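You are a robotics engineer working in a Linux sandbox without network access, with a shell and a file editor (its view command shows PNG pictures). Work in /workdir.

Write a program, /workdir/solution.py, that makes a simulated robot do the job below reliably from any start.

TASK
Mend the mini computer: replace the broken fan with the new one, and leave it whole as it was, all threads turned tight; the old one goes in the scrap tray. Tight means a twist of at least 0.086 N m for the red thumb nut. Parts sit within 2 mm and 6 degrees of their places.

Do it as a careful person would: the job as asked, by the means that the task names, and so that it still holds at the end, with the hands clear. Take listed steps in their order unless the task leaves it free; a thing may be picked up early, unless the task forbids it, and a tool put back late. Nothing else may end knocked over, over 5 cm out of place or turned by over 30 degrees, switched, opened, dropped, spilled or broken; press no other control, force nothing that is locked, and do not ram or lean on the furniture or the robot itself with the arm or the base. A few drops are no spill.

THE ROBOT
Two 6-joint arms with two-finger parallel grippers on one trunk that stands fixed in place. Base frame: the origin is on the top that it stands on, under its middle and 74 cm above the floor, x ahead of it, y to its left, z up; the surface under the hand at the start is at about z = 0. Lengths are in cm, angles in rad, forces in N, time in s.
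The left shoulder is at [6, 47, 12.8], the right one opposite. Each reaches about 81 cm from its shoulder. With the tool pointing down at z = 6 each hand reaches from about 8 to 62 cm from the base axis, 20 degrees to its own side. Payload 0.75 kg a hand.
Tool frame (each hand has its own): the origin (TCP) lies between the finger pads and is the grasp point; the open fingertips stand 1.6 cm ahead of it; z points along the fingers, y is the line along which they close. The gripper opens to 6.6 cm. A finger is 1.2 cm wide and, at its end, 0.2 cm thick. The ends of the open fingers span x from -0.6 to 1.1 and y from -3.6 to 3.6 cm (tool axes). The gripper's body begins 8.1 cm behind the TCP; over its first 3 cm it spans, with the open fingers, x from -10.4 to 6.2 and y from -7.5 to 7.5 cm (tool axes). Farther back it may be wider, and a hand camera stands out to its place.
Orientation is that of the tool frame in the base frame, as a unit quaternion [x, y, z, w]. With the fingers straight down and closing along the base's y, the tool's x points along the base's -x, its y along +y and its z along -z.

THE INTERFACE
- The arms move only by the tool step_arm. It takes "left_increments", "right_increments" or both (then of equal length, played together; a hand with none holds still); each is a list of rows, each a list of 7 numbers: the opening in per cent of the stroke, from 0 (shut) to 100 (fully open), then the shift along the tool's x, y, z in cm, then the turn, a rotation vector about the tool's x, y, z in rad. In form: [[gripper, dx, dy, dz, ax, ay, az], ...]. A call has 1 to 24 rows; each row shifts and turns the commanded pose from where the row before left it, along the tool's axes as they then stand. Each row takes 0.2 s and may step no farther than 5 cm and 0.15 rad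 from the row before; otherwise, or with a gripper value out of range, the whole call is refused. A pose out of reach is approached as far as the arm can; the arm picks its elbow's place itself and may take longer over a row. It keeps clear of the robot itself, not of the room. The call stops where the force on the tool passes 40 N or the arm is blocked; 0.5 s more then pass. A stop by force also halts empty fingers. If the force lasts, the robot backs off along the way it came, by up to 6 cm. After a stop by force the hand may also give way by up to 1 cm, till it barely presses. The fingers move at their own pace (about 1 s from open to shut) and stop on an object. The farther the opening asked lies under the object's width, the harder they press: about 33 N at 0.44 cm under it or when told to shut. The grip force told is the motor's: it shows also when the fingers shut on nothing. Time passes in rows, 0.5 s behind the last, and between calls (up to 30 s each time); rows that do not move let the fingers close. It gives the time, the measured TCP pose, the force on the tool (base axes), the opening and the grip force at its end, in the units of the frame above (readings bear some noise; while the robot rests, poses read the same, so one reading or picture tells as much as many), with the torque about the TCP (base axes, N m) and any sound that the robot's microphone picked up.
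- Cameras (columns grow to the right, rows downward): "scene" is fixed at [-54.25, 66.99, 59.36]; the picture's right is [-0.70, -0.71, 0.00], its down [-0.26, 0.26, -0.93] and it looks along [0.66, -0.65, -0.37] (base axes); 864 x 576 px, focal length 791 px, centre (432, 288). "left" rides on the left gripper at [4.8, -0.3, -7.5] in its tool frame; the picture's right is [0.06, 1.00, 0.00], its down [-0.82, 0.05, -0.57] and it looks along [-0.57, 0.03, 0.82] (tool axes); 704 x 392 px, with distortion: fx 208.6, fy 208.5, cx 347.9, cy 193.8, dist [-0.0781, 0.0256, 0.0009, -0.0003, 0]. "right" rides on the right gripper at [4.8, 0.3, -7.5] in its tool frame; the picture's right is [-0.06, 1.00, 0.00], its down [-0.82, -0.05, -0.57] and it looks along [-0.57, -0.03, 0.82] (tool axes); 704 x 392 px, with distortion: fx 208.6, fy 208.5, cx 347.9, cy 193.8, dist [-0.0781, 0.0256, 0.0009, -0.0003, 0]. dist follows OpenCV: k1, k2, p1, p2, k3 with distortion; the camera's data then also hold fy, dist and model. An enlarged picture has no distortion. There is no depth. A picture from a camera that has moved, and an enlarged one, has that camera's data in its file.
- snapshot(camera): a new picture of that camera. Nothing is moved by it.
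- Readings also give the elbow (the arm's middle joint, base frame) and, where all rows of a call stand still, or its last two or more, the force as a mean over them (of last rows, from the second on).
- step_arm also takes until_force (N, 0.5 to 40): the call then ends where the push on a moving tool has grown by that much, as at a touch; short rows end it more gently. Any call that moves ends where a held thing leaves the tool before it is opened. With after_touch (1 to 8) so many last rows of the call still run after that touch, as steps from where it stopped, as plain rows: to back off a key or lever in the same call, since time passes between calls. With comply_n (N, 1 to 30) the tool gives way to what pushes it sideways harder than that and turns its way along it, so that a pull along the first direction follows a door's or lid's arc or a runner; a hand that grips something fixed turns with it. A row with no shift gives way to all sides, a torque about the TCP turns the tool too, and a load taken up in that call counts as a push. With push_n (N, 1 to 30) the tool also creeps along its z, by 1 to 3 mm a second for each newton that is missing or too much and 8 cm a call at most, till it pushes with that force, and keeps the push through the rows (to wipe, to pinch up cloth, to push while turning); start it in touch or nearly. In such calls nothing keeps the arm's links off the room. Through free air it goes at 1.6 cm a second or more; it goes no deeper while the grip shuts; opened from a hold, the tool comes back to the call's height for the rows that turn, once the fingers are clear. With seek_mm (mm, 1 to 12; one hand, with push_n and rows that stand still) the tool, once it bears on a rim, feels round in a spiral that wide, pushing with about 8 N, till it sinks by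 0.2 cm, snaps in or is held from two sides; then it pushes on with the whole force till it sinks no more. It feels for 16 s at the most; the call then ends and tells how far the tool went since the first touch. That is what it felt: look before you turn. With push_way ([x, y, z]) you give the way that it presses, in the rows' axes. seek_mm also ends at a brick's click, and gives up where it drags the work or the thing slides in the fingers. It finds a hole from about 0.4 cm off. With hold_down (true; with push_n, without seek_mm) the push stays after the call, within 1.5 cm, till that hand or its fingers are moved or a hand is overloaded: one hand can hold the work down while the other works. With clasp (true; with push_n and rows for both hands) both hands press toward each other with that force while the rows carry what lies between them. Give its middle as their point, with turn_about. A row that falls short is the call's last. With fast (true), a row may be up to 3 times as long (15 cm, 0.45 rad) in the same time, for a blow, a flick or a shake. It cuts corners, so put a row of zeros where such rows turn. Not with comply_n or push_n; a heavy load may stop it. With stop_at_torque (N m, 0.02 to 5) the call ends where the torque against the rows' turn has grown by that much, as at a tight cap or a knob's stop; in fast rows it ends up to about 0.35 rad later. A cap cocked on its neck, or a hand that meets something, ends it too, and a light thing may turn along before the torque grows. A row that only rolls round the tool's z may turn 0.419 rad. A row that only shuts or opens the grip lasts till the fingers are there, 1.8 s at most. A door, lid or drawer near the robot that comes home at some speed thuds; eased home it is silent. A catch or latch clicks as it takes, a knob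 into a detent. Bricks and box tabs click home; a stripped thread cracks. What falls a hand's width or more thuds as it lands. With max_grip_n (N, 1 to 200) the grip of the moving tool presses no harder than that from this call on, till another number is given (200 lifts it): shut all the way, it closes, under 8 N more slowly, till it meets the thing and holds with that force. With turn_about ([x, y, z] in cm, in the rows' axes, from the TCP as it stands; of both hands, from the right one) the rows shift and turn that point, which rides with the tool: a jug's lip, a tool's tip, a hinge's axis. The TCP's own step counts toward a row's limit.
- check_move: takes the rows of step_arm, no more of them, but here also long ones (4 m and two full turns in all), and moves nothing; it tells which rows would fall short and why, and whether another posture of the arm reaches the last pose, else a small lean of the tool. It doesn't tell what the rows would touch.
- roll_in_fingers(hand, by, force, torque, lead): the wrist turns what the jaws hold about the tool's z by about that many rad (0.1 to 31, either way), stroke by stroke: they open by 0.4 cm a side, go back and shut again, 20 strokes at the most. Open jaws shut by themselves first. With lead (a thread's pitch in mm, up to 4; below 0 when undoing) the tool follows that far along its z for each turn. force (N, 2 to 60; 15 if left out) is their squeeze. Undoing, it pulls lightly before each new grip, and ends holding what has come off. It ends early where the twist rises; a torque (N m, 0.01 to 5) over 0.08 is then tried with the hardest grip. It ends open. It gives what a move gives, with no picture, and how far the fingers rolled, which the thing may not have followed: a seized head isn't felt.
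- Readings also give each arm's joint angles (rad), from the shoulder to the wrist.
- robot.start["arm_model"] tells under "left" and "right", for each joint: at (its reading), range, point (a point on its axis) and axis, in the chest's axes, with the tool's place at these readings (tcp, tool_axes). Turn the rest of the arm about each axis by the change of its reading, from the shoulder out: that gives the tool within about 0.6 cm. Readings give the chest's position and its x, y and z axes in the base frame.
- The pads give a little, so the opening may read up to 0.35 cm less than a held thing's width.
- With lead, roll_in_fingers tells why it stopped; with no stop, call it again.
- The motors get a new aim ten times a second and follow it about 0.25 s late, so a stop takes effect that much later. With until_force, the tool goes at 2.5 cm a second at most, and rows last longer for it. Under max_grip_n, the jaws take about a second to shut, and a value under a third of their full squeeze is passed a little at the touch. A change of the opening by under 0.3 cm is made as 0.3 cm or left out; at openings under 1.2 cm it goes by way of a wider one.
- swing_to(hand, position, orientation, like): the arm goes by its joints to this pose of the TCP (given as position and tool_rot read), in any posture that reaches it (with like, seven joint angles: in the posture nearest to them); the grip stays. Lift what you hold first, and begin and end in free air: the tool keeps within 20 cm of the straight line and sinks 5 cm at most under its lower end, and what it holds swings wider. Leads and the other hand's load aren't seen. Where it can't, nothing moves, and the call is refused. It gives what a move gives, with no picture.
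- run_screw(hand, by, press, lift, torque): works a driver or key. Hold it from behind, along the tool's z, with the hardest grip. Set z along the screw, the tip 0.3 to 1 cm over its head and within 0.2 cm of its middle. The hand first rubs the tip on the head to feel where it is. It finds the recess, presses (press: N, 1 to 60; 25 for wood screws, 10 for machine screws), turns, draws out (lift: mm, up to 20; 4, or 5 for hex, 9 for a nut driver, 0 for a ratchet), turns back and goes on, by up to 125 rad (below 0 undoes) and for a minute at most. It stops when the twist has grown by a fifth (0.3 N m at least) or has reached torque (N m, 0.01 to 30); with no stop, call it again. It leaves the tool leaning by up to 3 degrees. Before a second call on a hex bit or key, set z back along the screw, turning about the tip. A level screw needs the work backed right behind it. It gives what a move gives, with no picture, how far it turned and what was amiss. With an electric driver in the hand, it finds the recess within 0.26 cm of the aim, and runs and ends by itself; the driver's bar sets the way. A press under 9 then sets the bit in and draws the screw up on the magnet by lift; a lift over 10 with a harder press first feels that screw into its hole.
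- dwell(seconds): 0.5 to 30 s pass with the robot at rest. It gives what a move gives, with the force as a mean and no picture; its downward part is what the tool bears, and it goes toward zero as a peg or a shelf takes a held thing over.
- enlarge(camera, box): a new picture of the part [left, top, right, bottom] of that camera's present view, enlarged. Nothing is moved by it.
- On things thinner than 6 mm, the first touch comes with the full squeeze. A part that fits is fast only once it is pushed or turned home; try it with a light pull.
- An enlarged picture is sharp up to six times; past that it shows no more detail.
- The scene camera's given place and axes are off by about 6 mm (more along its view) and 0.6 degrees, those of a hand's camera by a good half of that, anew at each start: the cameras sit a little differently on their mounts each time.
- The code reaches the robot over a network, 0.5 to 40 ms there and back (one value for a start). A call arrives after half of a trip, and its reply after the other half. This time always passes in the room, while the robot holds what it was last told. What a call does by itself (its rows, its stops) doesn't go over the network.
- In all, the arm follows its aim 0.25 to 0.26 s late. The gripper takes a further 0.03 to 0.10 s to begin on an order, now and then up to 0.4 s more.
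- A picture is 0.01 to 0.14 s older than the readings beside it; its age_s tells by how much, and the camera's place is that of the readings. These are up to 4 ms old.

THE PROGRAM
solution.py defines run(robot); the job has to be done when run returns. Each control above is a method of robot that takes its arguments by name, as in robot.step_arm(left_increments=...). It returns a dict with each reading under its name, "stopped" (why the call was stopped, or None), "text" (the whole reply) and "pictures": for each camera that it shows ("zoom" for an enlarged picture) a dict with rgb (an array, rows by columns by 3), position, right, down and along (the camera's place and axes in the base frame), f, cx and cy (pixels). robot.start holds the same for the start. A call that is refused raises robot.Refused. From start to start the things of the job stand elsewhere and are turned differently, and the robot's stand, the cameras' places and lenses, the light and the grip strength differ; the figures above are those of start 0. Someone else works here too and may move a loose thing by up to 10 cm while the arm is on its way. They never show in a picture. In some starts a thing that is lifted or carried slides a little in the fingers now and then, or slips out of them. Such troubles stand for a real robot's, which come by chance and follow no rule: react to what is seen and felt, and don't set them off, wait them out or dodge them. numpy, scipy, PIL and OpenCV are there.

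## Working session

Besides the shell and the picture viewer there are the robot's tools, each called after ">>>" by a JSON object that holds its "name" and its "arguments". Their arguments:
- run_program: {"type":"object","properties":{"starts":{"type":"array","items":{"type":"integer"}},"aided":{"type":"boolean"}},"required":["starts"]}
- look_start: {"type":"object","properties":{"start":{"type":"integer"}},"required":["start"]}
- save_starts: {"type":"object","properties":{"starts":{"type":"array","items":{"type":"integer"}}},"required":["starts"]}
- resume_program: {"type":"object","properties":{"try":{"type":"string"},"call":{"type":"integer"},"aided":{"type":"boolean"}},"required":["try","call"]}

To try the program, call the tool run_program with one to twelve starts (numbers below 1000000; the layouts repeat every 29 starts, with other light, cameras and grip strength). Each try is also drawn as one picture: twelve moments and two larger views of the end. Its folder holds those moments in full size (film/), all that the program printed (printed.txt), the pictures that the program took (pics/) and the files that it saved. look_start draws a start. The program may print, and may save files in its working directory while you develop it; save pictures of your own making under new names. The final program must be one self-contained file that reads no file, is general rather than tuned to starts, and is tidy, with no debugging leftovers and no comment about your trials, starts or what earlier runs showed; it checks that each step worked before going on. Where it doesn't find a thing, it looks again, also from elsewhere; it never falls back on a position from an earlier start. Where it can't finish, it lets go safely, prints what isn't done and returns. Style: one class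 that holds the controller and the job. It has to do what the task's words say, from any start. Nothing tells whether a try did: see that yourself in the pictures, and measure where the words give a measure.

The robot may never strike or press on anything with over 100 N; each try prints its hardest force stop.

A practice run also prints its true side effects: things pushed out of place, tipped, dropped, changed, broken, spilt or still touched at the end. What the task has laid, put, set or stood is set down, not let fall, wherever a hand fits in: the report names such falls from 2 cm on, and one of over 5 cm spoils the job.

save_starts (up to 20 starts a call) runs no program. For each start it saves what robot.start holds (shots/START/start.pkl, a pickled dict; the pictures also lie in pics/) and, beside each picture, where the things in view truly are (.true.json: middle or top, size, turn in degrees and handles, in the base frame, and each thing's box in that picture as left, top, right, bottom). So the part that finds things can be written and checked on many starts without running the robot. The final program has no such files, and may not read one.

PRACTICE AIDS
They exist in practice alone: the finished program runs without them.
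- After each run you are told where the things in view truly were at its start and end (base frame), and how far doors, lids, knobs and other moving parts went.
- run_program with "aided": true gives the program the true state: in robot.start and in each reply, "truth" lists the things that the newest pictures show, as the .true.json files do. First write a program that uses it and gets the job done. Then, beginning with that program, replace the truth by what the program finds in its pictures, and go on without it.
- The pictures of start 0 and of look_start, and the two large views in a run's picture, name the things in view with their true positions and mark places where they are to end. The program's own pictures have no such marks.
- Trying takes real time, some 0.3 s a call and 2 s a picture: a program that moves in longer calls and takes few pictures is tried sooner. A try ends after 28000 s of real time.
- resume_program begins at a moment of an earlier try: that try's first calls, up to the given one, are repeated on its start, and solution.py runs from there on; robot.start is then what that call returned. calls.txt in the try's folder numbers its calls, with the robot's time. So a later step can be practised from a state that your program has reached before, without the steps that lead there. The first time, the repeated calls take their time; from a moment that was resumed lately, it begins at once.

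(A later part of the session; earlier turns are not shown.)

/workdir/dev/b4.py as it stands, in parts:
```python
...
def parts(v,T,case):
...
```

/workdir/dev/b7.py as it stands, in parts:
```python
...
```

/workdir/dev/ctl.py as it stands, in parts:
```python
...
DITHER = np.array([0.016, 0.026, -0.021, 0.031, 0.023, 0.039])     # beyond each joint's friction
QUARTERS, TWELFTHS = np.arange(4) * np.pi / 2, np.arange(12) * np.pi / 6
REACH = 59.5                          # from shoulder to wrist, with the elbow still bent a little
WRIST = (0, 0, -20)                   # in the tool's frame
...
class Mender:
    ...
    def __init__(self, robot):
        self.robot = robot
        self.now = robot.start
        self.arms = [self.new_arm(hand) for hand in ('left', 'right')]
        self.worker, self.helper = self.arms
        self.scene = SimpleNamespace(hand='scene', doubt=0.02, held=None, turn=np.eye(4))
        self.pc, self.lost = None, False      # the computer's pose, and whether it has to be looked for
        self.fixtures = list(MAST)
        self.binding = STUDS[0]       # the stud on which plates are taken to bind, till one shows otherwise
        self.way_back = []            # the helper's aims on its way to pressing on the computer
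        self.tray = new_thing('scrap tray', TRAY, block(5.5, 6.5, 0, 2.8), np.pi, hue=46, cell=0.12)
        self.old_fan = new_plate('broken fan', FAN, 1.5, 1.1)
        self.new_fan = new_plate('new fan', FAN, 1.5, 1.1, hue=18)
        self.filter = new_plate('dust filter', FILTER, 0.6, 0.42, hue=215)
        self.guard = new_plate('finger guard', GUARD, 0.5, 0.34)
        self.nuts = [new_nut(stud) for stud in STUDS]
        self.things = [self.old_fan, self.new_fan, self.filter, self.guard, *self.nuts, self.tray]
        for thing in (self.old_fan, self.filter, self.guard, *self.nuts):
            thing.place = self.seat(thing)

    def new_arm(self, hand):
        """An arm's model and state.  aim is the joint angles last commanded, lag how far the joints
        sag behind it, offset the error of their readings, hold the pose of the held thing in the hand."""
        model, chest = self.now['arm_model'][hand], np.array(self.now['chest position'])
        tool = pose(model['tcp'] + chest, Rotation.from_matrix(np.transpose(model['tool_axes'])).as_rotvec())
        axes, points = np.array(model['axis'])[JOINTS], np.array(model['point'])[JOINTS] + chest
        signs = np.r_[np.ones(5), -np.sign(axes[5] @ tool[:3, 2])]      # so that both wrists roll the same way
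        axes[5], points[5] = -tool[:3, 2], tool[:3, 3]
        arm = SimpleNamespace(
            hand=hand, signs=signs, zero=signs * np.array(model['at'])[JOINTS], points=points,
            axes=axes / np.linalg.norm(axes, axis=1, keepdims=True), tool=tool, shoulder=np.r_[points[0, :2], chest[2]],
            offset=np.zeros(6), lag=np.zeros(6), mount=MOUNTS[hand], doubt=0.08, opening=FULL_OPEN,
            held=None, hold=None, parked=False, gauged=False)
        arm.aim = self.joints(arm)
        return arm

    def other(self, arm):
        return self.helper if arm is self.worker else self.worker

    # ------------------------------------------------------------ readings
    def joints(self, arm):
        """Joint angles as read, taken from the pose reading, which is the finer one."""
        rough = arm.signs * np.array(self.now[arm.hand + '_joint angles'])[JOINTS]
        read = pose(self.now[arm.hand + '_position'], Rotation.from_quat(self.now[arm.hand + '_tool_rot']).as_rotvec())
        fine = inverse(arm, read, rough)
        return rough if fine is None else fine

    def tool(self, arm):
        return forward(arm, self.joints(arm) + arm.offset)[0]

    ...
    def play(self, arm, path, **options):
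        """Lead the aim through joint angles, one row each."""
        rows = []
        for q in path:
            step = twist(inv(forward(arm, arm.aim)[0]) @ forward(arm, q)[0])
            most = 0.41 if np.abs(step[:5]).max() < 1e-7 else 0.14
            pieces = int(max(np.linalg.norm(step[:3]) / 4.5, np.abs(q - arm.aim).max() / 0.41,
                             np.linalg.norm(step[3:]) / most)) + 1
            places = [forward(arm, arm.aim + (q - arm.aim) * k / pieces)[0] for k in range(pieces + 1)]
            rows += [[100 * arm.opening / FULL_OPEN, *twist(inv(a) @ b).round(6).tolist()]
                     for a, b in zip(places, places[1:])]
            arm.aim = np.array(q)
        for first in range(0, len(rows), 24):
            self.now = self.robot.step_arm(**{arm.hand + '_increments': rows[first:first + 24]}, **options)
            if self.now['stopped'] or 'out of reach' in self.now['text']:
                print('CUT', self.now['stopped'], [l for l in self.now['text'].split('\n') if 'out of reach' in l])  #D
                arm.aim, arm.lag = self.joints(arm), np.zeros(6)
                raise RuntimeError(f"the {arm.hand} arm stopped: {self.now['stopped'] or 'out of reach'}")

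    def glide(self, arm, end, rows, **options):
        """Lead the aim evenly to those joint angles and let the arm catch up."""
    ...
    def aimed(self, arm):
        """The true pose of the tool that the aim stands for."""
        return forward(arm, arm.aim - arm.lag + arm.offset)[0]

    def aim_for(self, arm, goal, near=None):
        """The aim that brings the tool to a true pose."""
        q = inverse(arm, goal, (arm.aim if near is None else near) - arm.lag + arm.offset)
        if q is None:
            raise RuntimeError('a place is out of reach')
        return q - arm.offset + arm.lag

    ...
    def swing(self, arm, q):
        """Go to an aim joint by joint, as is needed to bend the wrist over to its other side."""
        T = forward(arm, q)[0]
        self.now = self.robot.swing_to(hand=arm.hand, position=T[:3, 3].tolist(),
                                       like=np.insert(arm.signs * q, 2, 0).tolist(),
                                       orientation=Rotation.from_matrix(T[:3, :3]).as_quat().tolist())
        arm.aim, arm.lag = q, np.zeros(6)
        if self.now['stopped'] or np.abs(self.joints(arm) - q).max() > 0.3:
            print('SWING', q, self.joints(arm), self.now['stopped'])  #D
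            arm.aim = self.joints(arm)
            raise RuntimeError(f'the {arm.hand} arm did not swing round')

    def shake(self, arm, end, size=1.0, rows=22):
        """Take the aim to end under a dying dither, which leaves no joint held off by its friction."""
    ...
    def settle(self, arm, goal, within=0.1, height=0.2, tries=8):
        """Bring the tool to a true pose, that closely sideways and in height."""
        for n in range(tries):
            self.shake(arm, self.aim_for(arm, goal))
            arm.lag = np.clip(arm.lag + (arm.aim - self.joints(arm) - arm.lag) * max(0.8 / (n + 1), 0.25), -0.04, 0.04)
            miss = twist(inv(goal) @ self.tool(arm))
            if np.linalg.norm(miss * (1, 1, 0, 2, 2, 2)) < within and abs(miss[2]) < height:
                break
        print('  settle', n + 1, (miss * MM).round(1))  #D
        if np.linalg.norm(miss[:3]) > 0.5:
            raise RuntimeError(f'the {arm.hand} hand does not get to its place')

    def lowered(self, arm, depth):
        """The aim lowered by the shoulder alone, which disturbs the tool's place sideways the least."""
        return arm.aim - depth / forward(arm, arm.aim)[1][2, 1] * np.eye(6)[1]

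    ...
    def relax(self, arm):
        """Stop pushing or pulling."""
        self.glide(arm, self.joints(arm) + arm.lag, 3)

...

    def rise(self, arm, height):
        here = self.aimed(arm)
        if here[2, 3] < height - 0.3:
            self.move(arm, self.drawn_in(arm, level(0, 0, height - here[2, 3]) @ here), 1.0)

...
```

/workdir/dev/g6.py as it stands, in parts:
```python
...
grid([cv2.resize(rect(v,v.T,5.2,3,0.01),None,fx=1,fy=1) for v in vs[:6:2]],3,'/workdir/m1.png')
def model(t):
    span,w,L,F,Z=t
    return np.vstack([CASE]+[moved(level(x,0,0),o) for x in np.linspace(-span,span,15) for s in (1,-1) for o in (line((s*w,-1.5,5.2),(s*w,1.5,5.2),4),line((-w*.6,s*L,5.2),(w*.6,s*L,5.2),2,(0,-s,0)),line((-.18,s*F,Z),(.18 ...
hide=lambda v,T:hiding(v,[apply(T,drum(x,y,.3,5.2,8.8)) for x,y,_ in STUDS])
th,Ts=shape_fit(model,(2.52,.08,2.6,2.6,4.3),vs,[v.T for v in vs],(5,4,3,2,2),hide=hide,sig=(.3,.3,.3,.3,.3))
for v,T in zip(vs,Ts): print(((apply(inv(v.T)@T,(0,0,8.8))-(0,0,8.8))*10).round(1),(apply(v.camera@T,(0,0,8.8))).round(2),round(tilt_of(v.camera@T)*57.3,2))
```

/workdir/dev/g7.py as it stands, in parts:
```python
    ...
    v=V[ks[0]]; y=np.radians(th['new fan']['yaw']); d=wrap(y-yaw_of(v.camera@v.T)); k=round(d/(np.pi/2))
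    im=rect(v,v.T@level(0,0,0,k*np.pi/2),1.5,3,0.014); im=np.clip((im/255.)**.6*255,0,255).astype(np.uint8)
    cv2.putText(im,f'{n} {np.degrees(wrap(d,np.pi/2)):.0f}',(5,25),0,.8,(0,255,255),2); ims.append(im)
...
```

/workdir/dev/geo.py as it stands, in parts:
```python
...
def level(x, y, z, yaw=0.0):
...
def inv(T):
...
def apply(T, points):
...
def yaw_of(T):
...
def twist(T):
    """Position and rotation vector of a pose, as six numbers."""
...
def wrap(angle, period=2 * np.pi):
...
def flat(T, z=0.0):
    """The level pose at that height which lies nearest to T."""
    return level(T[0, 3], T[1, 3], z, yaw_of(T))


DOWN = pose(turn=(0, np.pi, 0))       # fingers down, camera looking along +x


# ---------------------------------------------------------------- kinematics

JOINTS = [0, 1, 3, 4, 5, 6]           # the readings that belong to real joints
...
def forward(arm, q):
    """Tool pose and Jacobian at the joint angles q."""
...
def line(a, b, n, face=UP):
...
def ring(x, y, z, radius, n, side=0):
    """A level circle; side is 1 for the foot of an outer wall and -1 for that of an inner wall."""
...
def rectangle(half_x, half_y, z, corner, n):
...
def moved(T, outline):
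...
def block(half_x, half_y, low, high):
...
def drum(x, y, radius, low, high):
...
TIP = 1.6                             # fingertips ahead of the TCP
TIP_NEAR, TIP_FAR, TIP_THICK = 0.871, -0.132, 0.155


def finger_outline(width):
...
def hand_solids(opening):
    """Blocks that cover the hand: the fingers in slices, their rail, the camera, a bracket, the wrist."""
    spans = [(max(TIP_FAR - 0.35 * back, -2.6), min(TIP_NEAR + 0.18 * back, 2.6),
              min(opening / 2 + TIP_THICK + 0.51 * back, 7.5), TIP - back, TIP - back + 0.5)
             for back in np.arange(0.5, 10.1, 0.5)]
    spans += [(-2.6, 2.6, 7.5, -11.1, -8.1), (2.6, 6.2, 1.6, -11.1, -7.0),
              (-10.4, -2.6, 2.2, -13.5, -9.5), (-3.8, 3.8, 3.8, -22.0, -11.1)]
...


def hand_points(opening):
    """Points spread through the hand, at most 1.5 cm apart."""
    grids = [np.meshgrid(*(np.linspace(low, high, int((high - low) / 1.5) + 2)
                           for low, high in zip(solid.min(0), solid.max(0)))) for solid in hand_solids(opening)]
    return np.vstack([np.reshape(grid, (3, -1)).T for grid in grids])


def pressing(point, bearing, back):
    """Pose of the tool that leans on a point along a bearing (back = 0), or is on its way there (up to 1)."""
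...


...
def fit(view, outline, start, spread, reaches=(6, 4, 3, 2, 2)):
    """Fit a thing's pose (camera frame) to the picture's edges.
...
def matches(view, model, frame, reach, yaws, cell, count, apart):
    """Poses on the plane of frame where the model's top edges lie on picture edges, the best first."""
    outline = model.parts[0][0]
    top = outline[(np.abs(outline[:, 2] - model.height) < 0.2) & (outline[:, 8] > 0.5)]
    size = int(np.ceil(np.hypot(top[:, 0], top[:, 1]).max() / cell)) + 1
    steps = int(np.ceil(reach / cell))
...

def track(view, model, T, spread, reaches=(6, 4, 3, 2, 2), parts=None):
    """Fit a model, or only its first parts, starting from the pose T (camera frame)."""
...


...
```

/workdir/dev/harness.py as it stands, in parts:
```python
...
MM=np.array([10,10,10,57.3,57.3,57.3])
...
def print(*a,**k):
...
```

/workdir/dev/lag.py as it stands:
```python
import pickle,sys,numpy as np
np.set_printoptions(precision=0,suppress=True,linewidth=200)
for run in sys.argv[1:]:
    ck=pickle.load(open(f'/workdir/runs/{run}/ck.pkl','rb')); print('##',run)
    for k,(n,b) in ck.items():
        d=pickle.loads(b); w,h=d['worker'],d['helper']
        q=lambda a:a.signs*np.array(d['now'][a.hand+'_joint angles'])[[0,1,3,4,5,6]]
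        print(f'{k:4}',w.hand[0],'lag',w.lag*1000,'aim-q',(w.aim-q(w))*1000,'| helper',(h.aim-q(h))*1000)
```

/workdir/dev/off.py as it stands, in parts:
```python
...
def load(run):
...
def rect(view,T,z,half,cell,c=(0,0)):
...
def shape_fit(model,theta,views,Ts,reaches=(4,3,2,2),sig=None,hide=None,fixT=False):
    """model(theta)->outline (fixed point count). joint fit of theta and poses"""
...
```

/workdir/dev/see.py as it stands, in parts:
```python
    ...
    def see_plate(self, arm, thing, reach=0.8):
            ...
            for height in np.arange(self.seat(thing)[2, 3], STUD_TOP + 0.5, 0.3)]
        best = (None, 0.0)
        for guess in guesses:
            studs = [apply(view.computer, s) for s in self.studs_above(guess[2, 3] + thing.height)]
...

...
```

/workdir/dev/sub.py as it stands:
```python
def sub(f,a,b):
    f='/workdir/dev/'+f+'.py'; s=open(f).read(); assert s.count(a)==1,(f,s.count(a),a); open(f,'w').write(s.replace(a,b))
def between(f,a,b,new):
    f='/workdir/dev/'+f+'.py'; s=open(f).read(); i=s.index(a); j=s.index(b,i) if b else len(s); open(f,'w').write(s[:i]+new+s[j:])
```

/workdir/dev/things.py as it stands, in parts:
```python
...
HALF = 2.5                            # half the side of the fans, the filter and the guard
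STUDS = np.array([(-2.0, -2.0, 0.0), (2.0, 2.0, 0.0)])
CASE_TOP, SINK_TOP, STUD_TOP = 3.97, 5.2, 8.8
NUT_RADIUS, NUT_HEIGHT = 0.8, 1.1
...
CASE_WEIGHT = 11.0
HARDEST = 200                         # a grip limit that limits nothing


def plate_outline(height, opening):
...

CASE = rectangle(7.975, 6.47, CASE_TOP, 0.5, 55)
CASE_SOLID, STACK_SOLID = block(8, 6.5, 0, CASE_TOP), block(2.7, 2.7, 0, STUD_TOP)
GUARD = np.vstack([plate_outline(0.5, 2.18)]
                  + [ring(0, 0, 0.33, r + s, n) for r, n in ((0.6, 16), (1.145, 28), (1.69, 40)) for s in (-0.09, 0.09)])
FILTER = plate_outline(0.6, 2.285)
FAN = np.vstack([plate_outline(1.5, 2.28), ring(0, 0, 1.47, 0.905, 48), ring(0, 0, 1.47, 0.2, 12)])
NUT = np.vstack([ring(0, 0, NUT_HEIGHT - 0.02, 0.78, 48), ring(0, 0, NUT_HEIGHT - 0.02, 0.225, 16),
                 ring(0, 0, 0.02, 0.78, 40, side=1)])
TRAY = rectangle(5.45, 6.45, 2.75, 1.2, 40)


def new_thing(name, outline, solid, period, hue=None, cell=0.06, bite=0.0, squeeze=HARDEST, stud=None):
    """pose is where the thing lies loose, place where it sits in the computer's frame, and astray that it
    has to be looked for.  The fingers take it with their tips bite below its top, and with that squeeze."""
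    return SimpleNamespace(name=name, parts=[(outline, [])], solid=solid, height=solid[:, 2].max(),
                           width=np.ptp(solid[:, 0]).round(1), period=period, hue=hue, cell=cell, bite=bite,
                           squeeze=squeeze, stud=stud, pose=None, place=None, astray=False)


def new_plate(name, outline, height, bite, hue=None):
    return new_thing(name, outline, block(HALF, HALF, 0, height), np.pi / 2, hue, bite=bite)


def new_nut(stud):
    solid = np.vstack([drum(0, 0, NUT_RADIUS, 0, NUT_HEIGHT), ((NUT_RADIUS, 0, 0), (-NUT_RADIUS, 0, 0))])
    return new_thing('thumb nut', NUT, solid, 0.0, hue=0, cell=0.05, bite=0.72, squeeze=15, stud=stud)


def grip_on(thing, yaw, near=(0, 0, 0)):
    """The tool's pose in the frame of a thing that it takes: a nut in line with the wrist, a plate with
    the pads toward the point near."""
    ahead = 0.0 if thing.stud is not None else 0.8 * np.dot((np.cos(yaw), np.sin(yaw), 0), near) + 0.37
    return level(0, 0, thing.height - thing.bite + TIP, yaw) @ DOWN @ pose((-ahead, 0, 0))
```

```bash
cd /workdir; awk '/^=====/{st=$2} st>=10' runs/032_start0/log.txt | grep -v "^  settle\|^CK\|^ pc\|^ lo" | cut -c1-170 | head -40; for r in 4 19 23; do echo == $r; grep -B6 -A9 "slipped\|left the tool" runs/032_start$r/log.txt | grep -v "^CK\|^  settle" | cut -c1-130 | head -24; done
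```

```text
===== 10 screw on the first nut
  shut 1.51 11.8 [ 1.  -0.5 20.5]
  dipped [[-0.5, 0.1, -5.7]] -0.8
  nut 0.5 0.89
  shut 1.51 16.2 [ 0.7 -0.6 18.6]
  nut 0.444 0.88
  shut 1.48 15.7 [-0.  -0.2 19.3]
  nut 0.379 0.9
  shut 1.48 12.4 [ 0.5 -0.6 20. ]
  nut 0.362 0.88
  shut 1.51 12.7 [ 0.3 -0.  20.4]
  nut 0.299 0.88
  shut 1.48 12.9 [-0.9  0.1 19.2]
  nut 0.223 0.89
  shut 1.48 15.7 [-0.7 -0.3 19.6]
  nut 0.167 0.88
  shut 1.48 12.0 [-0.3 -0.6 19.8]
CUT stopped in row 16 (left hand): the held thing left the tool; the commanded pose is now the measured one []
Trouble: the left arm stopped: stopped in row 16 (left hand): the held thing left the tool; the commanded pose is now the measured one
FAIL at call 702 play:539 < glide:543 < roll:613 < screw_on:1253 < attempt:1371
  tracking 0.5422885572139303
  nut 0.177 0.85
  shut 1.51 12.1 [ 0.2 -0.9 19.1]
CUT stopped in row 9 (left hand): the held thing left the tool; the commanded pose is now the measured one []
Trouble: the left arm stopped: stopped in row 9 (left hand): the held thing left the tool; the commanded pose is now the measured one
FAIL at call 719 play:539 < glide:543 < roll:613 < screw_on:1253 < attempt:1371
  tracking 0.31143552311435524
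  nut 0.186 0.89
  shut 1.48 15.8 [ 0.2  0.2 18.8]
CUT stopped in row 6 (left hand): the held thing left the tool; the commanded pose is now the measured one []
Trouble: the left arm stopped: stopped in row 6 (left hand): the held thing left the tool; the commanded pose is now the measured one
FAIL at call 739 play:539 < glide:543 < roll:613 < screw_on:1253 < attempt:1371
stopped
== 4
  shut 1.5 13.1 [-0.9  0.2 19.5]
 pc 32 0.94 [33.553  4.721  7.815] [-96.217   0.503]
  nut 0.367 0.84
  shut 1.5 12.1 [-0.2 -0.2 19.6]
  pull 1.14 -1.58
 load 33 0.97 [-0.4 -0.7  0.3  0.3 -0.6 -0. ]
CUT stopped in row 10 (left hand): the held thing left the tool; the commanded pose is now the measured one []
Trouble: the left arm stopped: stopped in row 10 (left hand): the held thing left the tool; the commanded pose is now the measured
FAIL at call 121 play:539 < move:569 < cross:662 < travel:648 < set_down:1004 < take_off:1301 < attempt:1371
  scan left 35 thumb nut [56.61 23.1   0.  ] 0.0
  scan left 36 thumb nut [53.75 28.93  0.  ] 0.43
  scan left 37 thumb nut [18.44 18.04  0.  ] 0.0
  scan left 39 thumb nut [18.55 18.26  0.  ] 0.42
  scan left 40 thumb nut [53.53 26.62  0.  ] 0.52
  scan left 41 thumb nut [41.98 -7.7   0.  ] 0.0
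  scan left 42 thumb nut [38.46 -2.42  3.97] 0.0
== 19
 pc 61 1.0 [27.232  1.824  7.803] [-105.936    0.211]
 load 62 0.84 [ 0.  -0.   0.   0.1  0.   0.1]
  slide 4.6 lift -1.8 studs [8.8  8.94] [-0.8 -0.8 88.7  1.  -0.9  0.1] miss [ 0.8 -0.7  0.3  0.2  0.2  0.1] pivot [-0.  -0.1 -0. 
 pc 63 1.0 [27.255  1.834  7.805] [-105.843    0.229]
 load 64 0.81 [ 0.  -0.  -0.   0.1 -0.1  0. ]
  slide 3.9 lift -2.7 studs [9.27 9.44] [ 0.1 -0.5 93.5  1.2 -1.3  0.1] miss [ 0.1 -0.3 -0.7  0.  -0.  -0.2] pivot [-0.  -0.1 -0. 
CUT stopped in row 8 (left hand): the held thing left the tool; the commanded pose is now the measured one []
Trouble: the left arm stopped: stopped in row 8 (left hand): the held thing left the tool; the commanded pose is now the measured 
FAIL at call 235 play:539 < move:569 < cross:662 < travel:648 < set_down:1004 < take_off:1301 < attempt:1371
stopped
== 23
 pc 30 0.95 [13.607 12.482  7.835] [-175.702    0.205]
  nut 0.402 0.93
  shut 1.48 12.5 [-0.2 -0.8 19.7]
  pull 1.14 -1.27
 load 31 1.0 [ 0.   0.   0.4  0.9 -0.2 -0. ]
CUT stopped in row 7 (left hand): the held thing left the tool; the commanded pose is now the measured one []
Trouble: the left arm stopped: stopped in row 7 (left hand): the held thing left the tool; the commanded pose is now the measured 
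FAIL at call 110 play:539 < move:569 < cross:662 < travel:648 < set_down:1004 < take_off:1301 < attempt:1371
  scan left 33 thumb nut [17.23 27.61  0.  ] 0.97
===== 2 undo the second nut
 pc 34 0.92 [13.649 12.508  7.831] [-175.68    0.05]
 pc 35 0.95 [13.664 12.454  7.838] [-175.544    0.309]
  nut 0.028 0.88
```

```bash
cd /workdir; python3 - <<'EOF'
s=open('dev/g7.py').read()
s=s.replace("ims=[]","ims=[];vs=[];Ts=[]")
s=s.replace("    im=rect(","    for kk in ks[:3]:\n        w=V[kk]; dd=wrap(y-yaw_of(w.camera@w.T))\n        if abs(wrap(dd,np.pi/2))<.1: vs.append(w); Ts.append(w.T@level(0,0,0,round(dd/(np.pi/2))*np.pi/2))\n    im=rect(")
s+='''
def model(t):
    a,b,z,z2=t
    return np.vstack([moved(level(0,0,0,k*2*np.pi/7),line((1.15,a,z2),(2.0,b,z),12)) for k in range(7)])
th,_=shape_fit(model,(-.06,.11,1.3,1.3),vs,Ts,(6,4,3,2,2),fixT=True)
B=model(th)
for v,T in zip(vs,Ts): print([round(fit(v,B,T@level(0,0,0,q),np.full(6,1e-3),(3,2))[1],2) for q in np.arange(4)*np.pi/2],end=' ')
'''
open('dev/g7b.py','w').write(s)
EOF
python3 dev/g7b.py; python3 dev/b7.py | cut -c1-150
```

```text
theta [-0.171  0.085  1.329  1.323] median px 0.17
[1.0, 0.4, 0.33, 0.29] [1.0, 0.48, 0.42, 0.39] [1.0, 0.37, 0.45, 0.49] [1.0, 0.36, 0.42, 0.3] [0.93, 0.43, 0.35, 0.36] [0.95, 0.42, 0.4, 0.42] [1.0, 0.26, 0.32, 0.17] [0.98, 0.32, 0.3, 0.4] [0.93, 0.19, 0.25, 0.4] [1.0, 0.31, 0.26, 0.19] [0.96, 0.2, 0.2, 0.23] [0.94, 0.18, 0.21, 0.32] [1.0, 0.26, 0.4, 0.2] [1.0, 0.36, 0.26, 0.36] [0.99, 0.2, 0.24, 0.25] [0.95, 0.21, 0.19, 0.23] [0.94, 0.37, 0.42, 0.14] [1.0, 0.26, 0.31, 0.29] [0.89, 0.21, 0.23, 0.24] [1.0, 0.45, 0.42, 0.21] [0.95, 0.24, 0.39, 0.29] [0.94, 0.21, 0.29, 0.38] 0 [20.  2.] -38 nuts [47.2 52.6] L holder-stud 67 fan ([37, -13], [67.0, 46.1]) tray ([31, -26], [77.1, 32.9]) leafgap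 13.9
1 [22. 14.] -45 nuts [37.8 64.3] L holder-stud 75 fan ([41, 4], [55.4, 61.7]) tray ([28, -17], [67.8, 36.7]) leafgap None
2 [24.  7.] -38 nuts [44.9 58.4] L holder-stud 64 fan ([21, -11], [60.2, 39.0]) tray ([33, -24], [76.4, 35.3]) leafgap 12.0
3 [20.  9.] -21 nuts [41.1 59.3] L holder-stud 52 fan ([16, -5], [52.8, 43.2]) tray ([38, -18], [72.0, 43.3]) leafgap 10.2
4 [33.  5.] -96 nuts [53.  59.7] L holder-stud 113 fan ([10, -17], [64.0, 30.5]) tray ([16, -1], [49.0, 47.3]) leafgap 3.8
5 [17. -3.] -122 nuts [53.7 48.4] R holder-stud 0 fan ([19, -26], [74.4, 24.6]) tray ([36, -15], [69.2, 43.8]) leafgap 19.5
6 [34. -1.] -98 nuts [58.3 55.6] R holder-stud -6 fan ([14, -2], [49.3, 46.2]) tray ([35, -20], [72.6, 39.8]) leafgap 6.6
7 [24.  2.] -94 nuts [51.  53.5] L holder-stud 119 fan ([27, -26], [76.3, 29.3]) tray ([10, -25], [72.1, 22.5]) leafgap 3.6
8 [33.  2.] -135 nuts [55.1 58.4] L holder-stud 151 fan ([29, -14], [65.2, 40.4]) tray ([22, -26], [74.8, 26.6]) leafgap 5.9
9 [16. 14.] -33 nuts [35.  62.5] L holder-stud 69 fan ([14, -5], [52.6, 42.9]) tray ([19, -23], [71.5, 26.8]) leafgap 5.1
10 [24.  3.] -123 nuts [50.  55.7] L holder-stud 149 fan ([30, -20], [71.1, 36.7]) tray ([22, -33], [81.8, 20.8]) leafgap 10.8
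11 [31.  0.] -136 nuts [55.3 56.1] L holder-stud 153 fan ([25, -28], [77.6, 26.7]) tray ([9, -17], [63.7, 30.5]) leafgap 7.0
12 [20. 10.] -138 nuts [41.8 62.1] L holder-stud 169 fan ([29, -13], [64.7, 40.9]) tray ([15, -17], [64.6, 31.5]) leafgap 9.6
13 [22.  9.] -104 nuts [44.3 59.9] L holder-stud 133 fan ([19, -9], [57.1, 40.4]) tray ([35, -15], [68.8, 42.8]) leafgap 15.6
14 [17.  7.] -137 nuts [44.  57.9] L holder-stud 171 fan ([38, 0], [56.5, 56.7]) tray ([25, -16], [66.0, 36.1]) leafgap 19.7
15 [28.  9.] -45 nuts [45.9 61.2] L holder-stud 68 fan ([32, -10], [63.2, 45.2]) tray ([15, -13], [60.2, 35.5]) leafgap 6.8
16 [24.  8.] -122 nuts [45.8 60.5] L holder-stud 149 fan ([20, -9], [57.7, 40.2]) tray ([37, -16], [70.5, 43.2]) leafgap 10.9
17 [28. 11.] -141 nuts [44.8 64.8] L holder-stud 165 fan ([25, -11], [60.8, 40.9]) tray ([12, -16], [63.1, 31.8]) leafgap 3.8
18 [24. 11.] -57 nuts [42.4 60.8] L holder-stud 85 fan ([14, -5], [52.3, 43.2]) tray ([35, -13], [66.6, 45.0]) leafgap 16.5
19 [27.  2.] -106 nuts [52.8 54.8] L holder-stud 128 fan ([6, -9], [55.6, 38.4]) tray ([26, -28], [77.7, 27.2]) leafgap 5.2
20 [23.  7.] -106 nuts [46.3 58.4] L holder-stud 134 fan ([33, -12], [65.3, 43.7]) tray ([38, -26], [80.0, 38.6]) leafgap 15.0
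21 [21.  9.] -69 nuts [42.8 58.3] L holder-stud 99 fan ([36, 7], [50.2, 61.5]) tray ([29, -12], [63.6, 41.3]) leafgap 20.5
22 [16.  9.] -122 nuts [42.6 59.1] L holder-stud 157 fan ([14, -14], [61.3, 34.2]) tray ([22, -30], [78.7, 23.5]) leafgap 6.1
23 [14. 12.] -177 nuts [37.7 61.9] L holder-stud -146 fan ([-4, -14], [62.1, 34.0]) tray ([20, -18], [66.9, 32.1]) leafgap 11.5
24 [17.  4.] -122 nuts [46.9 54.9] L holder-stud 155 fan ([32, -7], [60.3, 47.8]) tray ([28, -25], [75.3, 31.1]) leafgap 17.5
25 [19. 13.] -85 nuts [38.5 63.2] L holder-stud 118 fan ([30, -2], [54.4, 51.2]) tray None leafgap None
26 [14. 16.] -79 nuts [34.6 64.4] L holder-stud 117 fan ([13, -8], [55.7, 39.5]) tray ([21, -28], [76.2, 24.2]) leafgap 5.3
27 [26. 14.] -104 nuts [41.4 66.5] L holder-stud 131 fan ([31, -2], [55.2, 51.1]) tray ([24, -23], [72.2, 30.0]) leafgap 13.7
28 [18. -3.] -56 nuts [52.3 46.3] R holder-stud -65 fan ([26, -20], [69.5, 33.9]) tray ([28, -33], [83.4, 25.9]) leafgap 12.2
```

```bash
cd /workdir; for r in runs/032_*; do echo $r $(awk '/^===== 1/{exit} /^mount/{if(l)print l; l=""} /^ pc/{l=$0} END{print l}' $r/log.txt | sed 's/ pc [0-9]* [0-9.]*//') $(grep "offsets" $r/log.txt | tail -1); done | cut -c1-200; python3 -c "
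import pickle;s=pickle.load(open('shots/4/start.pkl','rb'));print(s['arm_model']['left']['range'])"; ls runs/032_start4/pics | head
```

```text
runs/032_start0 [20.511 2.228 7.652] [-37.727 0.341] [19.895 2.68 7.806] [-38.228 0.271] offsets [ 0.6 -0.21 0.35 -1.47 -0.61 -0.56] 0.3
runs/032_start12 [20.134 10.487 7.747] [-137.674 0.408] [20.51 10.573 7.832] [-136.252 0.252] offsets [-3.7 -0.97 1. 7.31 1.17 -1.25] 0.51
runs/032_start14 [17.358 7.472 7.834] [-136.641 0.469] [16.965 7.251 7.814] [-137.201 0.569] offsets [ 0.01 -0.57 0.91 -0.04 -1.6 0.76] 0.41
runs/032_start19 [27.727 2.907 8.065] [-107.218 0.356] [27.304 1.789 7.808] [-105.822 0.395] offsets [-0.33 -0.32 0.46 0.86 -0.73 2.55] 0.49
runs/032_start21 [21.298 8.949 7.754] [-69.535 0.442] [21.226 8.783 7.819] [-70.064 0.224] offsets [ 0.55 0.05 -0.24 -1. -1.92 0.8 ] 0.35
runs/032_start23 [13.842 11.595 7.762] [-176.843 0.211] [13.783 12.277 7.832] [-176.93 0.203] offsets [-0.43 -0.63 0.71 0.61 1.57 -1.89] 0.42
runs/032_start28 [18.351 -2.168 7.761] [-57.013 0.103] [18.07 -2.874 7.813] [-56.589 0.137] offsets [-0.23 -0.93 1.12 0.55 -0.6 2.16] 0.32
runs/032_start3 [20.527 8.644 7.843] [-21.488 0.033] [20.042 9.085 7.799] [-21.505 0.231] offsets [ 0.95 -0.66 1.4 -2.06 -0.88 1.41] 0.35
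runs/032_start4 [33.363 4.849 7.802] [-95.313 1.067] [33.644 4.67 7.809] [-96.308 0.437] offsets [-1.33 -0.56 0.72 3.51 -1.26 -0.75] 0.47
runs/032_start5 [16.702 -2.309 7.72 ] [-121.939 0.502] [16.986 -3.106 7.831] [-120.588 0.646] offsets [ 1.88 -0.76 0.79 -4.45 -0.67 3.53] 0.61
runs/032_start6 [34.617 -0.183 7.681] [-97.417 0.338] [35.196 -0.372 7.786] [-97.762 0.77 ] offsets [-1.1 0.43 -1.69 3.26 -0.15 4.68] 0.53
runs/032_start8 [32.709 2.322 7.85 ] [-135.872 0.082] [32.808 1.939 7.799] [-135.032 0.135] offsets [-0.22 -0.78 1.17 0.59 -0.25 -1. ] 0.38
[[-3.05433, 3.05433], [-1.81514, 1.22173], [0.0, 0.0], [0.03491, 3.10669], [-3.05433, 3.05433], [-1.8326, 2.19911], [-3.05433, 3.05433]]
000_left.json
000_left.png
000_right.json
000_right.png
000_scene.json
000_scene.png
004_scene.json
004_scene.png
005_zoom.json
005_zoom.png
```

```bash
cd /workdir; mkdir -p dev/old/v32 && cp dev/{geo,things,ctl,see,job}.py dev/old/v32/; cat > /tmp/e1.py <<'EOF'
exec(open('/workdir/dev/sub.py').read())
# ---- geo
sub('geo','''    return level(T[0, 3], T[1, 3], z, yaw_of(T))

''','''    return level(T[0, 3], T[1, 3], z, yaw_of(T))


def righted(T, height):
    """The level pose that shares with T the point at that height on its axis."""
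    return level(*apply(T, (0, 0, height)), yaw_of(T)) @ level(0, 0, -height)

''')
between('geo','    spans += [(-2.6','\n\ndef hand_points','''    spans += [(-2.6, 2.6, 7.5, -11.1, -7.7), (2.6, 6.2, 1.3, -9.5, -6.8),
              (-11.3, -2.6, 2.2, -13.5, -9.3), (-3.8, 3.8, 3.8, -22.0, -11.1)]
    return [block((near - far) / 2, half, low, high) + ((near + far) / 2, 0, 0)
            for far, near, half, low, high in spans]
''')
between('geo','def pressing','\n\n# ------','''def pressing(point, bearing, roll, back):
    """Pose of the tool that leans on a point along a bearing (back = 0) or is on its way there (up to 1)."""
    return (level(0, 0, 8 * back) @ level(*point, bearing) @ pose(turn=(0, -1.08 - 0.17 * back, 0))
            @ DOWN @ level(0, 0, 0, roll) @ pose((-TIP_NEAR, 0, -TIP - 9 * back)))
''')
sub('geo','''    outline = model.parts[0][0]
    top = outline[(np.abs(outline[:, 2] - model.height) < 0.2) & (outline[:, 8] > 0.5)]
''','''    outline = model.parts[0][0]
    top = outline[(outline[:, 2] > model.height - 0.2) & (outline[:, 8] > 0.5)]
''')
sub('geo','''def track(view, model, T, spread, reaches=(6, 4, 3, 2, 2), parts=None):''','''def best_of(fits, enough=1.0):
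    """The best of some (pose, share of edges), or the first whose share is more than enough."""
    best = (None, 0.0)
    for found in fits:
        if found[1] > best[1]:
            best = found
        if best[1] > enough:
            break
    return best


def track(view, model, T, spread, reaches=(8, 5, 3, 2, 2), parts=None):''')
between('geo','    best = (None, 0.0)\n    for rise',None,'''    rises = sorted(np.arange(-4, 5) * 0.45, key=abs)[:1 + 2 * int(1 + 45 * doubt)]
    rough = (track(view, model, inv(view.camera) @ place, spread, (8, 6, 4, 3, 2), 1) for rise in rises
             for place in matches(view, model, guess @ level(0, 0, rise), reach, yaws, model.cell, 2, 0.6))
    return best_of((track(view, model, T, spread) for T, share in rough if share > 0.4), 0.8)
''')
# ---- things
between('things','CASE = rect',None,'''CASE = rectangle(7.975, 6.47, CASE_TOP, 0.5, 55)
CASE_SOLID, STACK_SOLID = block(8, 6.5, 0, CASE_TOP), block(2.7, 2.7, 0, STUD_TOP)
SINK = np.vstack([moved(level(x, 0, 0), edge) for x in np.linspace(-2.53, 2.53, 15) for s in (1, -1) for edge in (
    line((s * 0.083, -1.5, SINK_TOP), (s * 0.083, 1.5, SINK_TOP), 4),
    line((-0.05, s * 2.6, SINK_TOP), (0.05, s * 2.6, SINK_TOP), 2, (0, -s, 0)),
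    line((-0.18, s * 2.59, 4.28), (0.18, s * 2.59, 4.28), 2, (0, s, 0)))])
GUARD = np.vstack([plate_outline(0.5, 2.18)] + [ring(0, 0, 0.33, r + s, n) for s in (-0.09, 0.09)
                                                for r, n in ((0.6, 16), (1.145, 28), (1.69, 40))])
FILTER = plate_outline(0.6, 2.285)
FAN = np.vstack([plate_outline(1.5, 2.28), ring(0, 0, 1.47, 0.905, 48), ring(0, 0, 1.47, 0.2, 12)])
BLADES = np.vstack([moved(level(0, 0, 0, k * 2 * np.pi / 7), line((1.15, -0.17, 1.33), (2.0, 0.085, 1.33), 12))
                    for k in range(7)])
NUT = np.vstack([ring(0, 0, NUT_HEIGHT - 0.02, 0.78, 48), ring(0, 0, NUT_HEIGHT - 0.02, 0.225, 16),
                 ring(0, 0, 0.02, 0.78, 40, side=1)])
LYING_NUT = np.vstack([moved(level(0, 0, NUT_RADIUS, turn), edge) for turn in (0, np.pi) for edge in (
    moved(pose((-NUT_HEIGHT / 2, 0, 0), (0, np.pi / 2, 0)), NUT), line((-0.45, 0.78, 0), (0.45, 0.78, 0), 10))])
TRAY = rectangle(5.45, 6.45, 2.75, 1.2, 40)
QUARTERS, TWELFTHS = np.arange(4) * np.pi / 2, np.arange(12) * np.pi / 6


def new_shape(outline, solid, period, hue=None, cell=0.06, bite=0.0, yaws=QUARTERS, lying=False):
    """One way in which a thing rests.  The fingers take it from those yaws, their tips bite below its top."""
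    return dict(parts=[(outline, [])], solid=solid, height=solid[:, 2].max(), width=np.ptp(solid[:, 1]).round(1),
                period=period, hue=hue, cell=cell, bite=bite, yaws=yaws, lying=lying)


def new_thing(name, *shapes, stud=None):
    """pose is where the thing lies loose, place where it sits in the computer's frame, and astray that it
    has to be looked for.  A plate is taken to bind on one stud, till it shows otherwise."""
    return SimpleNamespace(name=name, shapes=shapes, **shapes[0], stud=stud, binding=STUDS[0],
                           pose=None, place=None, astray=False)


def new_plate(name, outline, height, bite, hue=None):
    return new_thing(name, new_shape(outline, block(HALF, HALF, 0, height), np.pi / 2, hue, bite=bite))


def new_nut(stud):
    standing = new_shape(NUT, drum(0, 0, NUT_RADIUS, 0, NUT_HEIGHT), 0.0, 0, 0.05, 0.72, TWELFTHS)
    lying = new_shape(LYING_NUT, block(NUT_HEIGHT / 2, NUT_RADIUS, 0, 2 * NUT_RADIUS), np.pi, 0, 0.05, 1.2,
                      (0, np.pi), lying=True)
    return new_thing('thumb nut', standing, lying, stud=stud)


def grip_on(thing, yaw, near=(0, 0, 0)):
    """The tool's pose in the frame of a thing that it takes, with the pads toward the point near."""
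    ahead = 0.8 * np.dot((np.cos(yaw), np.sin(yaw), 0), near) + PAD
    return level(0, 0, thing.height - thing.bite + TIP, yaw) @ DOWN @ pose((-ahead, 0, 0))
''')
sub('things','HARDEST = 200                         # a grip limit that limits nothing\n','LIGHT, HARDEST = 15, 200              # limits of the grip; the hardest limits nothing\n')
sub('geo','TIP_NEAR, TIP_FAR, TIP_THICK = 0.871, -0.132, 0.155\n','TIP_NEAR, TIP_FAR, TIP_THICK = 0.871, -0.132, 0.155\nPAD = (TIP_NEAR + TIP_FAR) / 2        # the pads\' middle, along the tool\'s x\n')
# ---- ctl
sub('ctl','QUARTERS, TWELFTHS = np.arange(4) * np.pi / 2, np.arange(12) * np.pi / 6\n','')
sub('ctl',"        self.binding = STUDS[0]       # the stud on which plates are taken to bind, till one shows otherwise\n",'')
sub('ctl',"new_thing('scrap tray', TRAY, block(5.5, 6.5, 0, 2.8), np.pi, hue=46, cell=0.12)","new_thing('scrap tray', new_shape(TRAY, block(5.5, 6.5, 0, 2.8), np.pi, hue=46, cell=0.12))")
sub('ctl','''aim is the joint angles last commanded, lag how far the joints
        sag behind it, offset the error of their readings, hold the pose of the held thing in the hand."""''','''aim is the joint angles that the last command stands for, offset the
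        error of their readings, hold the pose of the held thing in the hand, and pc the computer's pose
        as this arm has measured it."""''')
sub('ctl','offset=np.zeros(6), lag=np.zeros(6), mount','offset=np.zeros(6), mount')
sub('ctl','parked=False, gauged=False)','parked=False, pc=None)')
sub('ctl','arm.aim, arm.lag = self.joints(arm), np.zeros(6)','arm.aim = self.joints(arm)')
sub('ctl','return forward(arm, arm.aim - arm.lag + arm.offset)[0]','return forward(arm, arm.aim + arm.offset)[0]')
sub('ctl','near) - arm.lag + arm.offset)','near) + arm.offset)')
sub('ctl','return q - arm.offset + arm.lag','return q - arm.offset')
sub('ctl','arm.aim, arm.lag = q, np.zeros(6)','arm.aim = q')
between('ctl','        """Bring the tool to a true pose, that','    def lowered','''        """Bring the tool to a true pose, that closely sideways and in height.  What the joints fall short
        of the aim is taken into the aim, so that the next command makes up for it."""
        for n in range(tries):
            self.shake(arm, self.aim_for(arm, goal))
            arm.aim = arm.aim + (self.joints(arm) - arm.aim) * max(0.8 / (n + 1), 0.25)
            miss = twist(inv(goal) @ self.tool(arm))
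            blocked = n > 2 and np.linalg.norm(miss[:3]) > 0.7
            if blocked or np.linalg.norm(miss * (1, 1, 0, 2, 2, 2)) < within and abs(miss[2]) < height:
                break
        print('  settle', n + 1, (miss * MM).round(1))  #D
        if np.linalg.norm(miss[:3]) > 0.5:
            raise RuntimeError(f'the {arm.hand} hand does not get to its place')

''')
sub('ctl','self.glide(arm, self.joints(arm) + arm.lag, 3)','self.glide(arm, self.joints(arm), 3)')
sub('ctl','''    def rise(self, arm, height):
        here''','''    def rise(self, arm, height):
        """Go straight up to that height at least, from where the joints really are."""
        arm.aim = np.clip(arm.aim, self.joints(arm) - DITHER / 2, self.joints(arm) + DITHER / 2)
        here''')
EOF
python3 /tmp/e1.py; python3 dev/lag.py 032_start5 032_start6 | cut -c1-200 | head -30
```

```text
## 032_start5
0    l lag [0. 0. 0. 0. 0. 0.] aim-q [-0. -0. -1.  1.  0.  0.] | helper [ 0. -0.  1.  1. -1.  1.]
1    r lag [0. 0. 0. 0. 0. 0.] aim-q [ -9.   4. -22.  -4.   7.  11.] | helper [ 22.  -0.  11. -18.  -4.  28.]
2    r lag [ -0.  -0. -10.  19.  -0.   9.] aim-q [ -2.  -8. -16.  17.  -0.  12.] | helper [ 23.  -2.  13. -18.  -4.  32.]
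3    r lag [  4.  -4. -15.  20.   6.   3.] aim-q [  3.   0. -25.  21.   3.   8.] | helper [ 23.  -2.  13. -18.  -4.  32.]
4    r lag [ 13.  -2. -14.  11.   8. -13.] aim-q [ 12.  -4. -20.  11.   5. -11.] | helper [ 23.  -2.  13. -18.  -4.  32.]
5    r lag [ 6. -4. -9.  6.  3. -8.] aim-q [  6.  -5. -21.   4.   8.  -4.] | helper [ -8.  -2. -15.   0.   6.  -3.]
6    r lag [  3.  -6. -15.   6.   2.  -4.] aim-q [  1. -12. -17.   6.   1.  -6.] | helper [ -7.  -8. -19.   5.   1. -13.]
f1   r lag [  5. -11.  -5.   2.  -4.  -7.] aim-q [  3. -21. -11.  -2.  -6. -11.] | helper [ 1. -9. -7.  0. -1.  7.]
7    r lag [ 5. -5. -7. -2. -6. -9.] aim-q [  1. -15. -18.  -0.  -1.  -6.] | helper [  4. -11.  -5.   0.  -1.   5.]
8    r lag [ -2.   2. -18.   7.  -2.   1.] aim-q [ -3.  -3. -38.   9.   2.   2.] | helper [  4. -11.  -5.   0.  -1.   5.]
f2   r lag [ -9.   9. -21.   9.  -6.   6.] aim-q [-11.  27. -17.   6.   5.  10.] | helper [  4. -11.  -5.   0.  -1.   5.]
9    r lag [ -8.  17. -24.  11.  -3.   6.] aim-q [-11.   6. -34.  12.  -4.   7.] | helper [  4. -11.  -5.   0.  -1.   5.]
10   r lag [-11.  18. -30.  12.  -1.   9.] aim-q [-12.  11. -47.  14.   7.  11.] | helper [  4. -11.  -5.   0.  -1.   5.]
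f3   r lag [-15.  31. -40.   9.  11.  15.] aim-q [-16.  31. -55.  10.  11.  15.] | helper [  4. -11.  -5.   0.  -1.   5.]
f4   r lag [-15.  27. -40.  11.   9.  16.] aim-q [-16.  29. -53.  12.   4.  18.] | helper [  4. -11.  -5.   0.  -1.   5.]
f5   r lag [-14.  26. -40.  11.  10.  16.] aim-q [-13.  21. -51.  11.  10.  17.] | helper [  4. -11.  -5.   0.  -1.   5.]
end  r lag [-14.  26. -40.  11.  10.  16.] aim-q [-13.  21. -51.  11.  10.  17.] | helper [  4. -11.  -5.   0.  -1.   5.]
## 032_start6
0    l lag [0. 0. 0. 0. 0. 0.] aim-q [ 1.  0. -2. -0.  1.  0.] | helper [ 1.  2. -1. -0.  2.  1.]
1    r lag [0. 0. 0. 0. 0. 0.] aim-q [ 10.  -8.   2. -11.   7. -12.] | helper [ 11.  17. -19. -16.   5.   2.]
2    r lag [ -2.  10. -10.   9.  -2.  -2.] aim-q [ -4.  -2. -18.   9.  -1.  -2.] | helper [ 13.  19. -17. -16.   5.   4.]
3    r lag [ -3.  22. -13.   6.  -7.  -3.] aim-q [ -4.  13. -16.   9. -12.  -2.] | helper [ 13.  19. -17. -16.   5.   5.]
4    r lag [-12.  19. -19.  16. -13.   8.] aim-q [-16.  18. -22.  15. -14.   8.] | helper [ 13.  19. -17. -16.   5.   5.]
5    r lag [-20.  35. -19.  19. -23.  18.] aim-q [-20.  36. -23.  15. -24.  12.] | helper [ -3.  -2. -12.   3.  -3.   4.]
6    r lag [ -7.  24. -40.   5.  12.  -8.] aim-q [ -8.  21. -56.   4.  13.  -4.] | helper [  1.  -9. -18.   1.   1.  -1.]
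7    r lag [ -0.  17. -23.  -1.  -1. -14.] aim-q [ -1.   8. -27.  -0.  -2. -12.] | helper [ -1.  -4. -10.  -2.  -2.   4.]
8    r lag [ -4.  19. -38.   1.  -1.  -6.] aim-q [ -6.   6. -33.  -0.  -8.  -8.] | helper [ 1. -6. -8. -4. -2.  2.]
f1   r lag [ -4.  19. -38.   1.  -1.  -6.] aim-q [-13.  60.  -7.  15. -42.  14.] | helper [ 1. -6. -8. -4. -2.  2.]
f2   r lag [-23.  40. -12.  17. -40.  18.] aim-q [-23.  60. -10.  17. -44.  20.] | helper [ 1. -6. -8. -4. -2.  2.]
```

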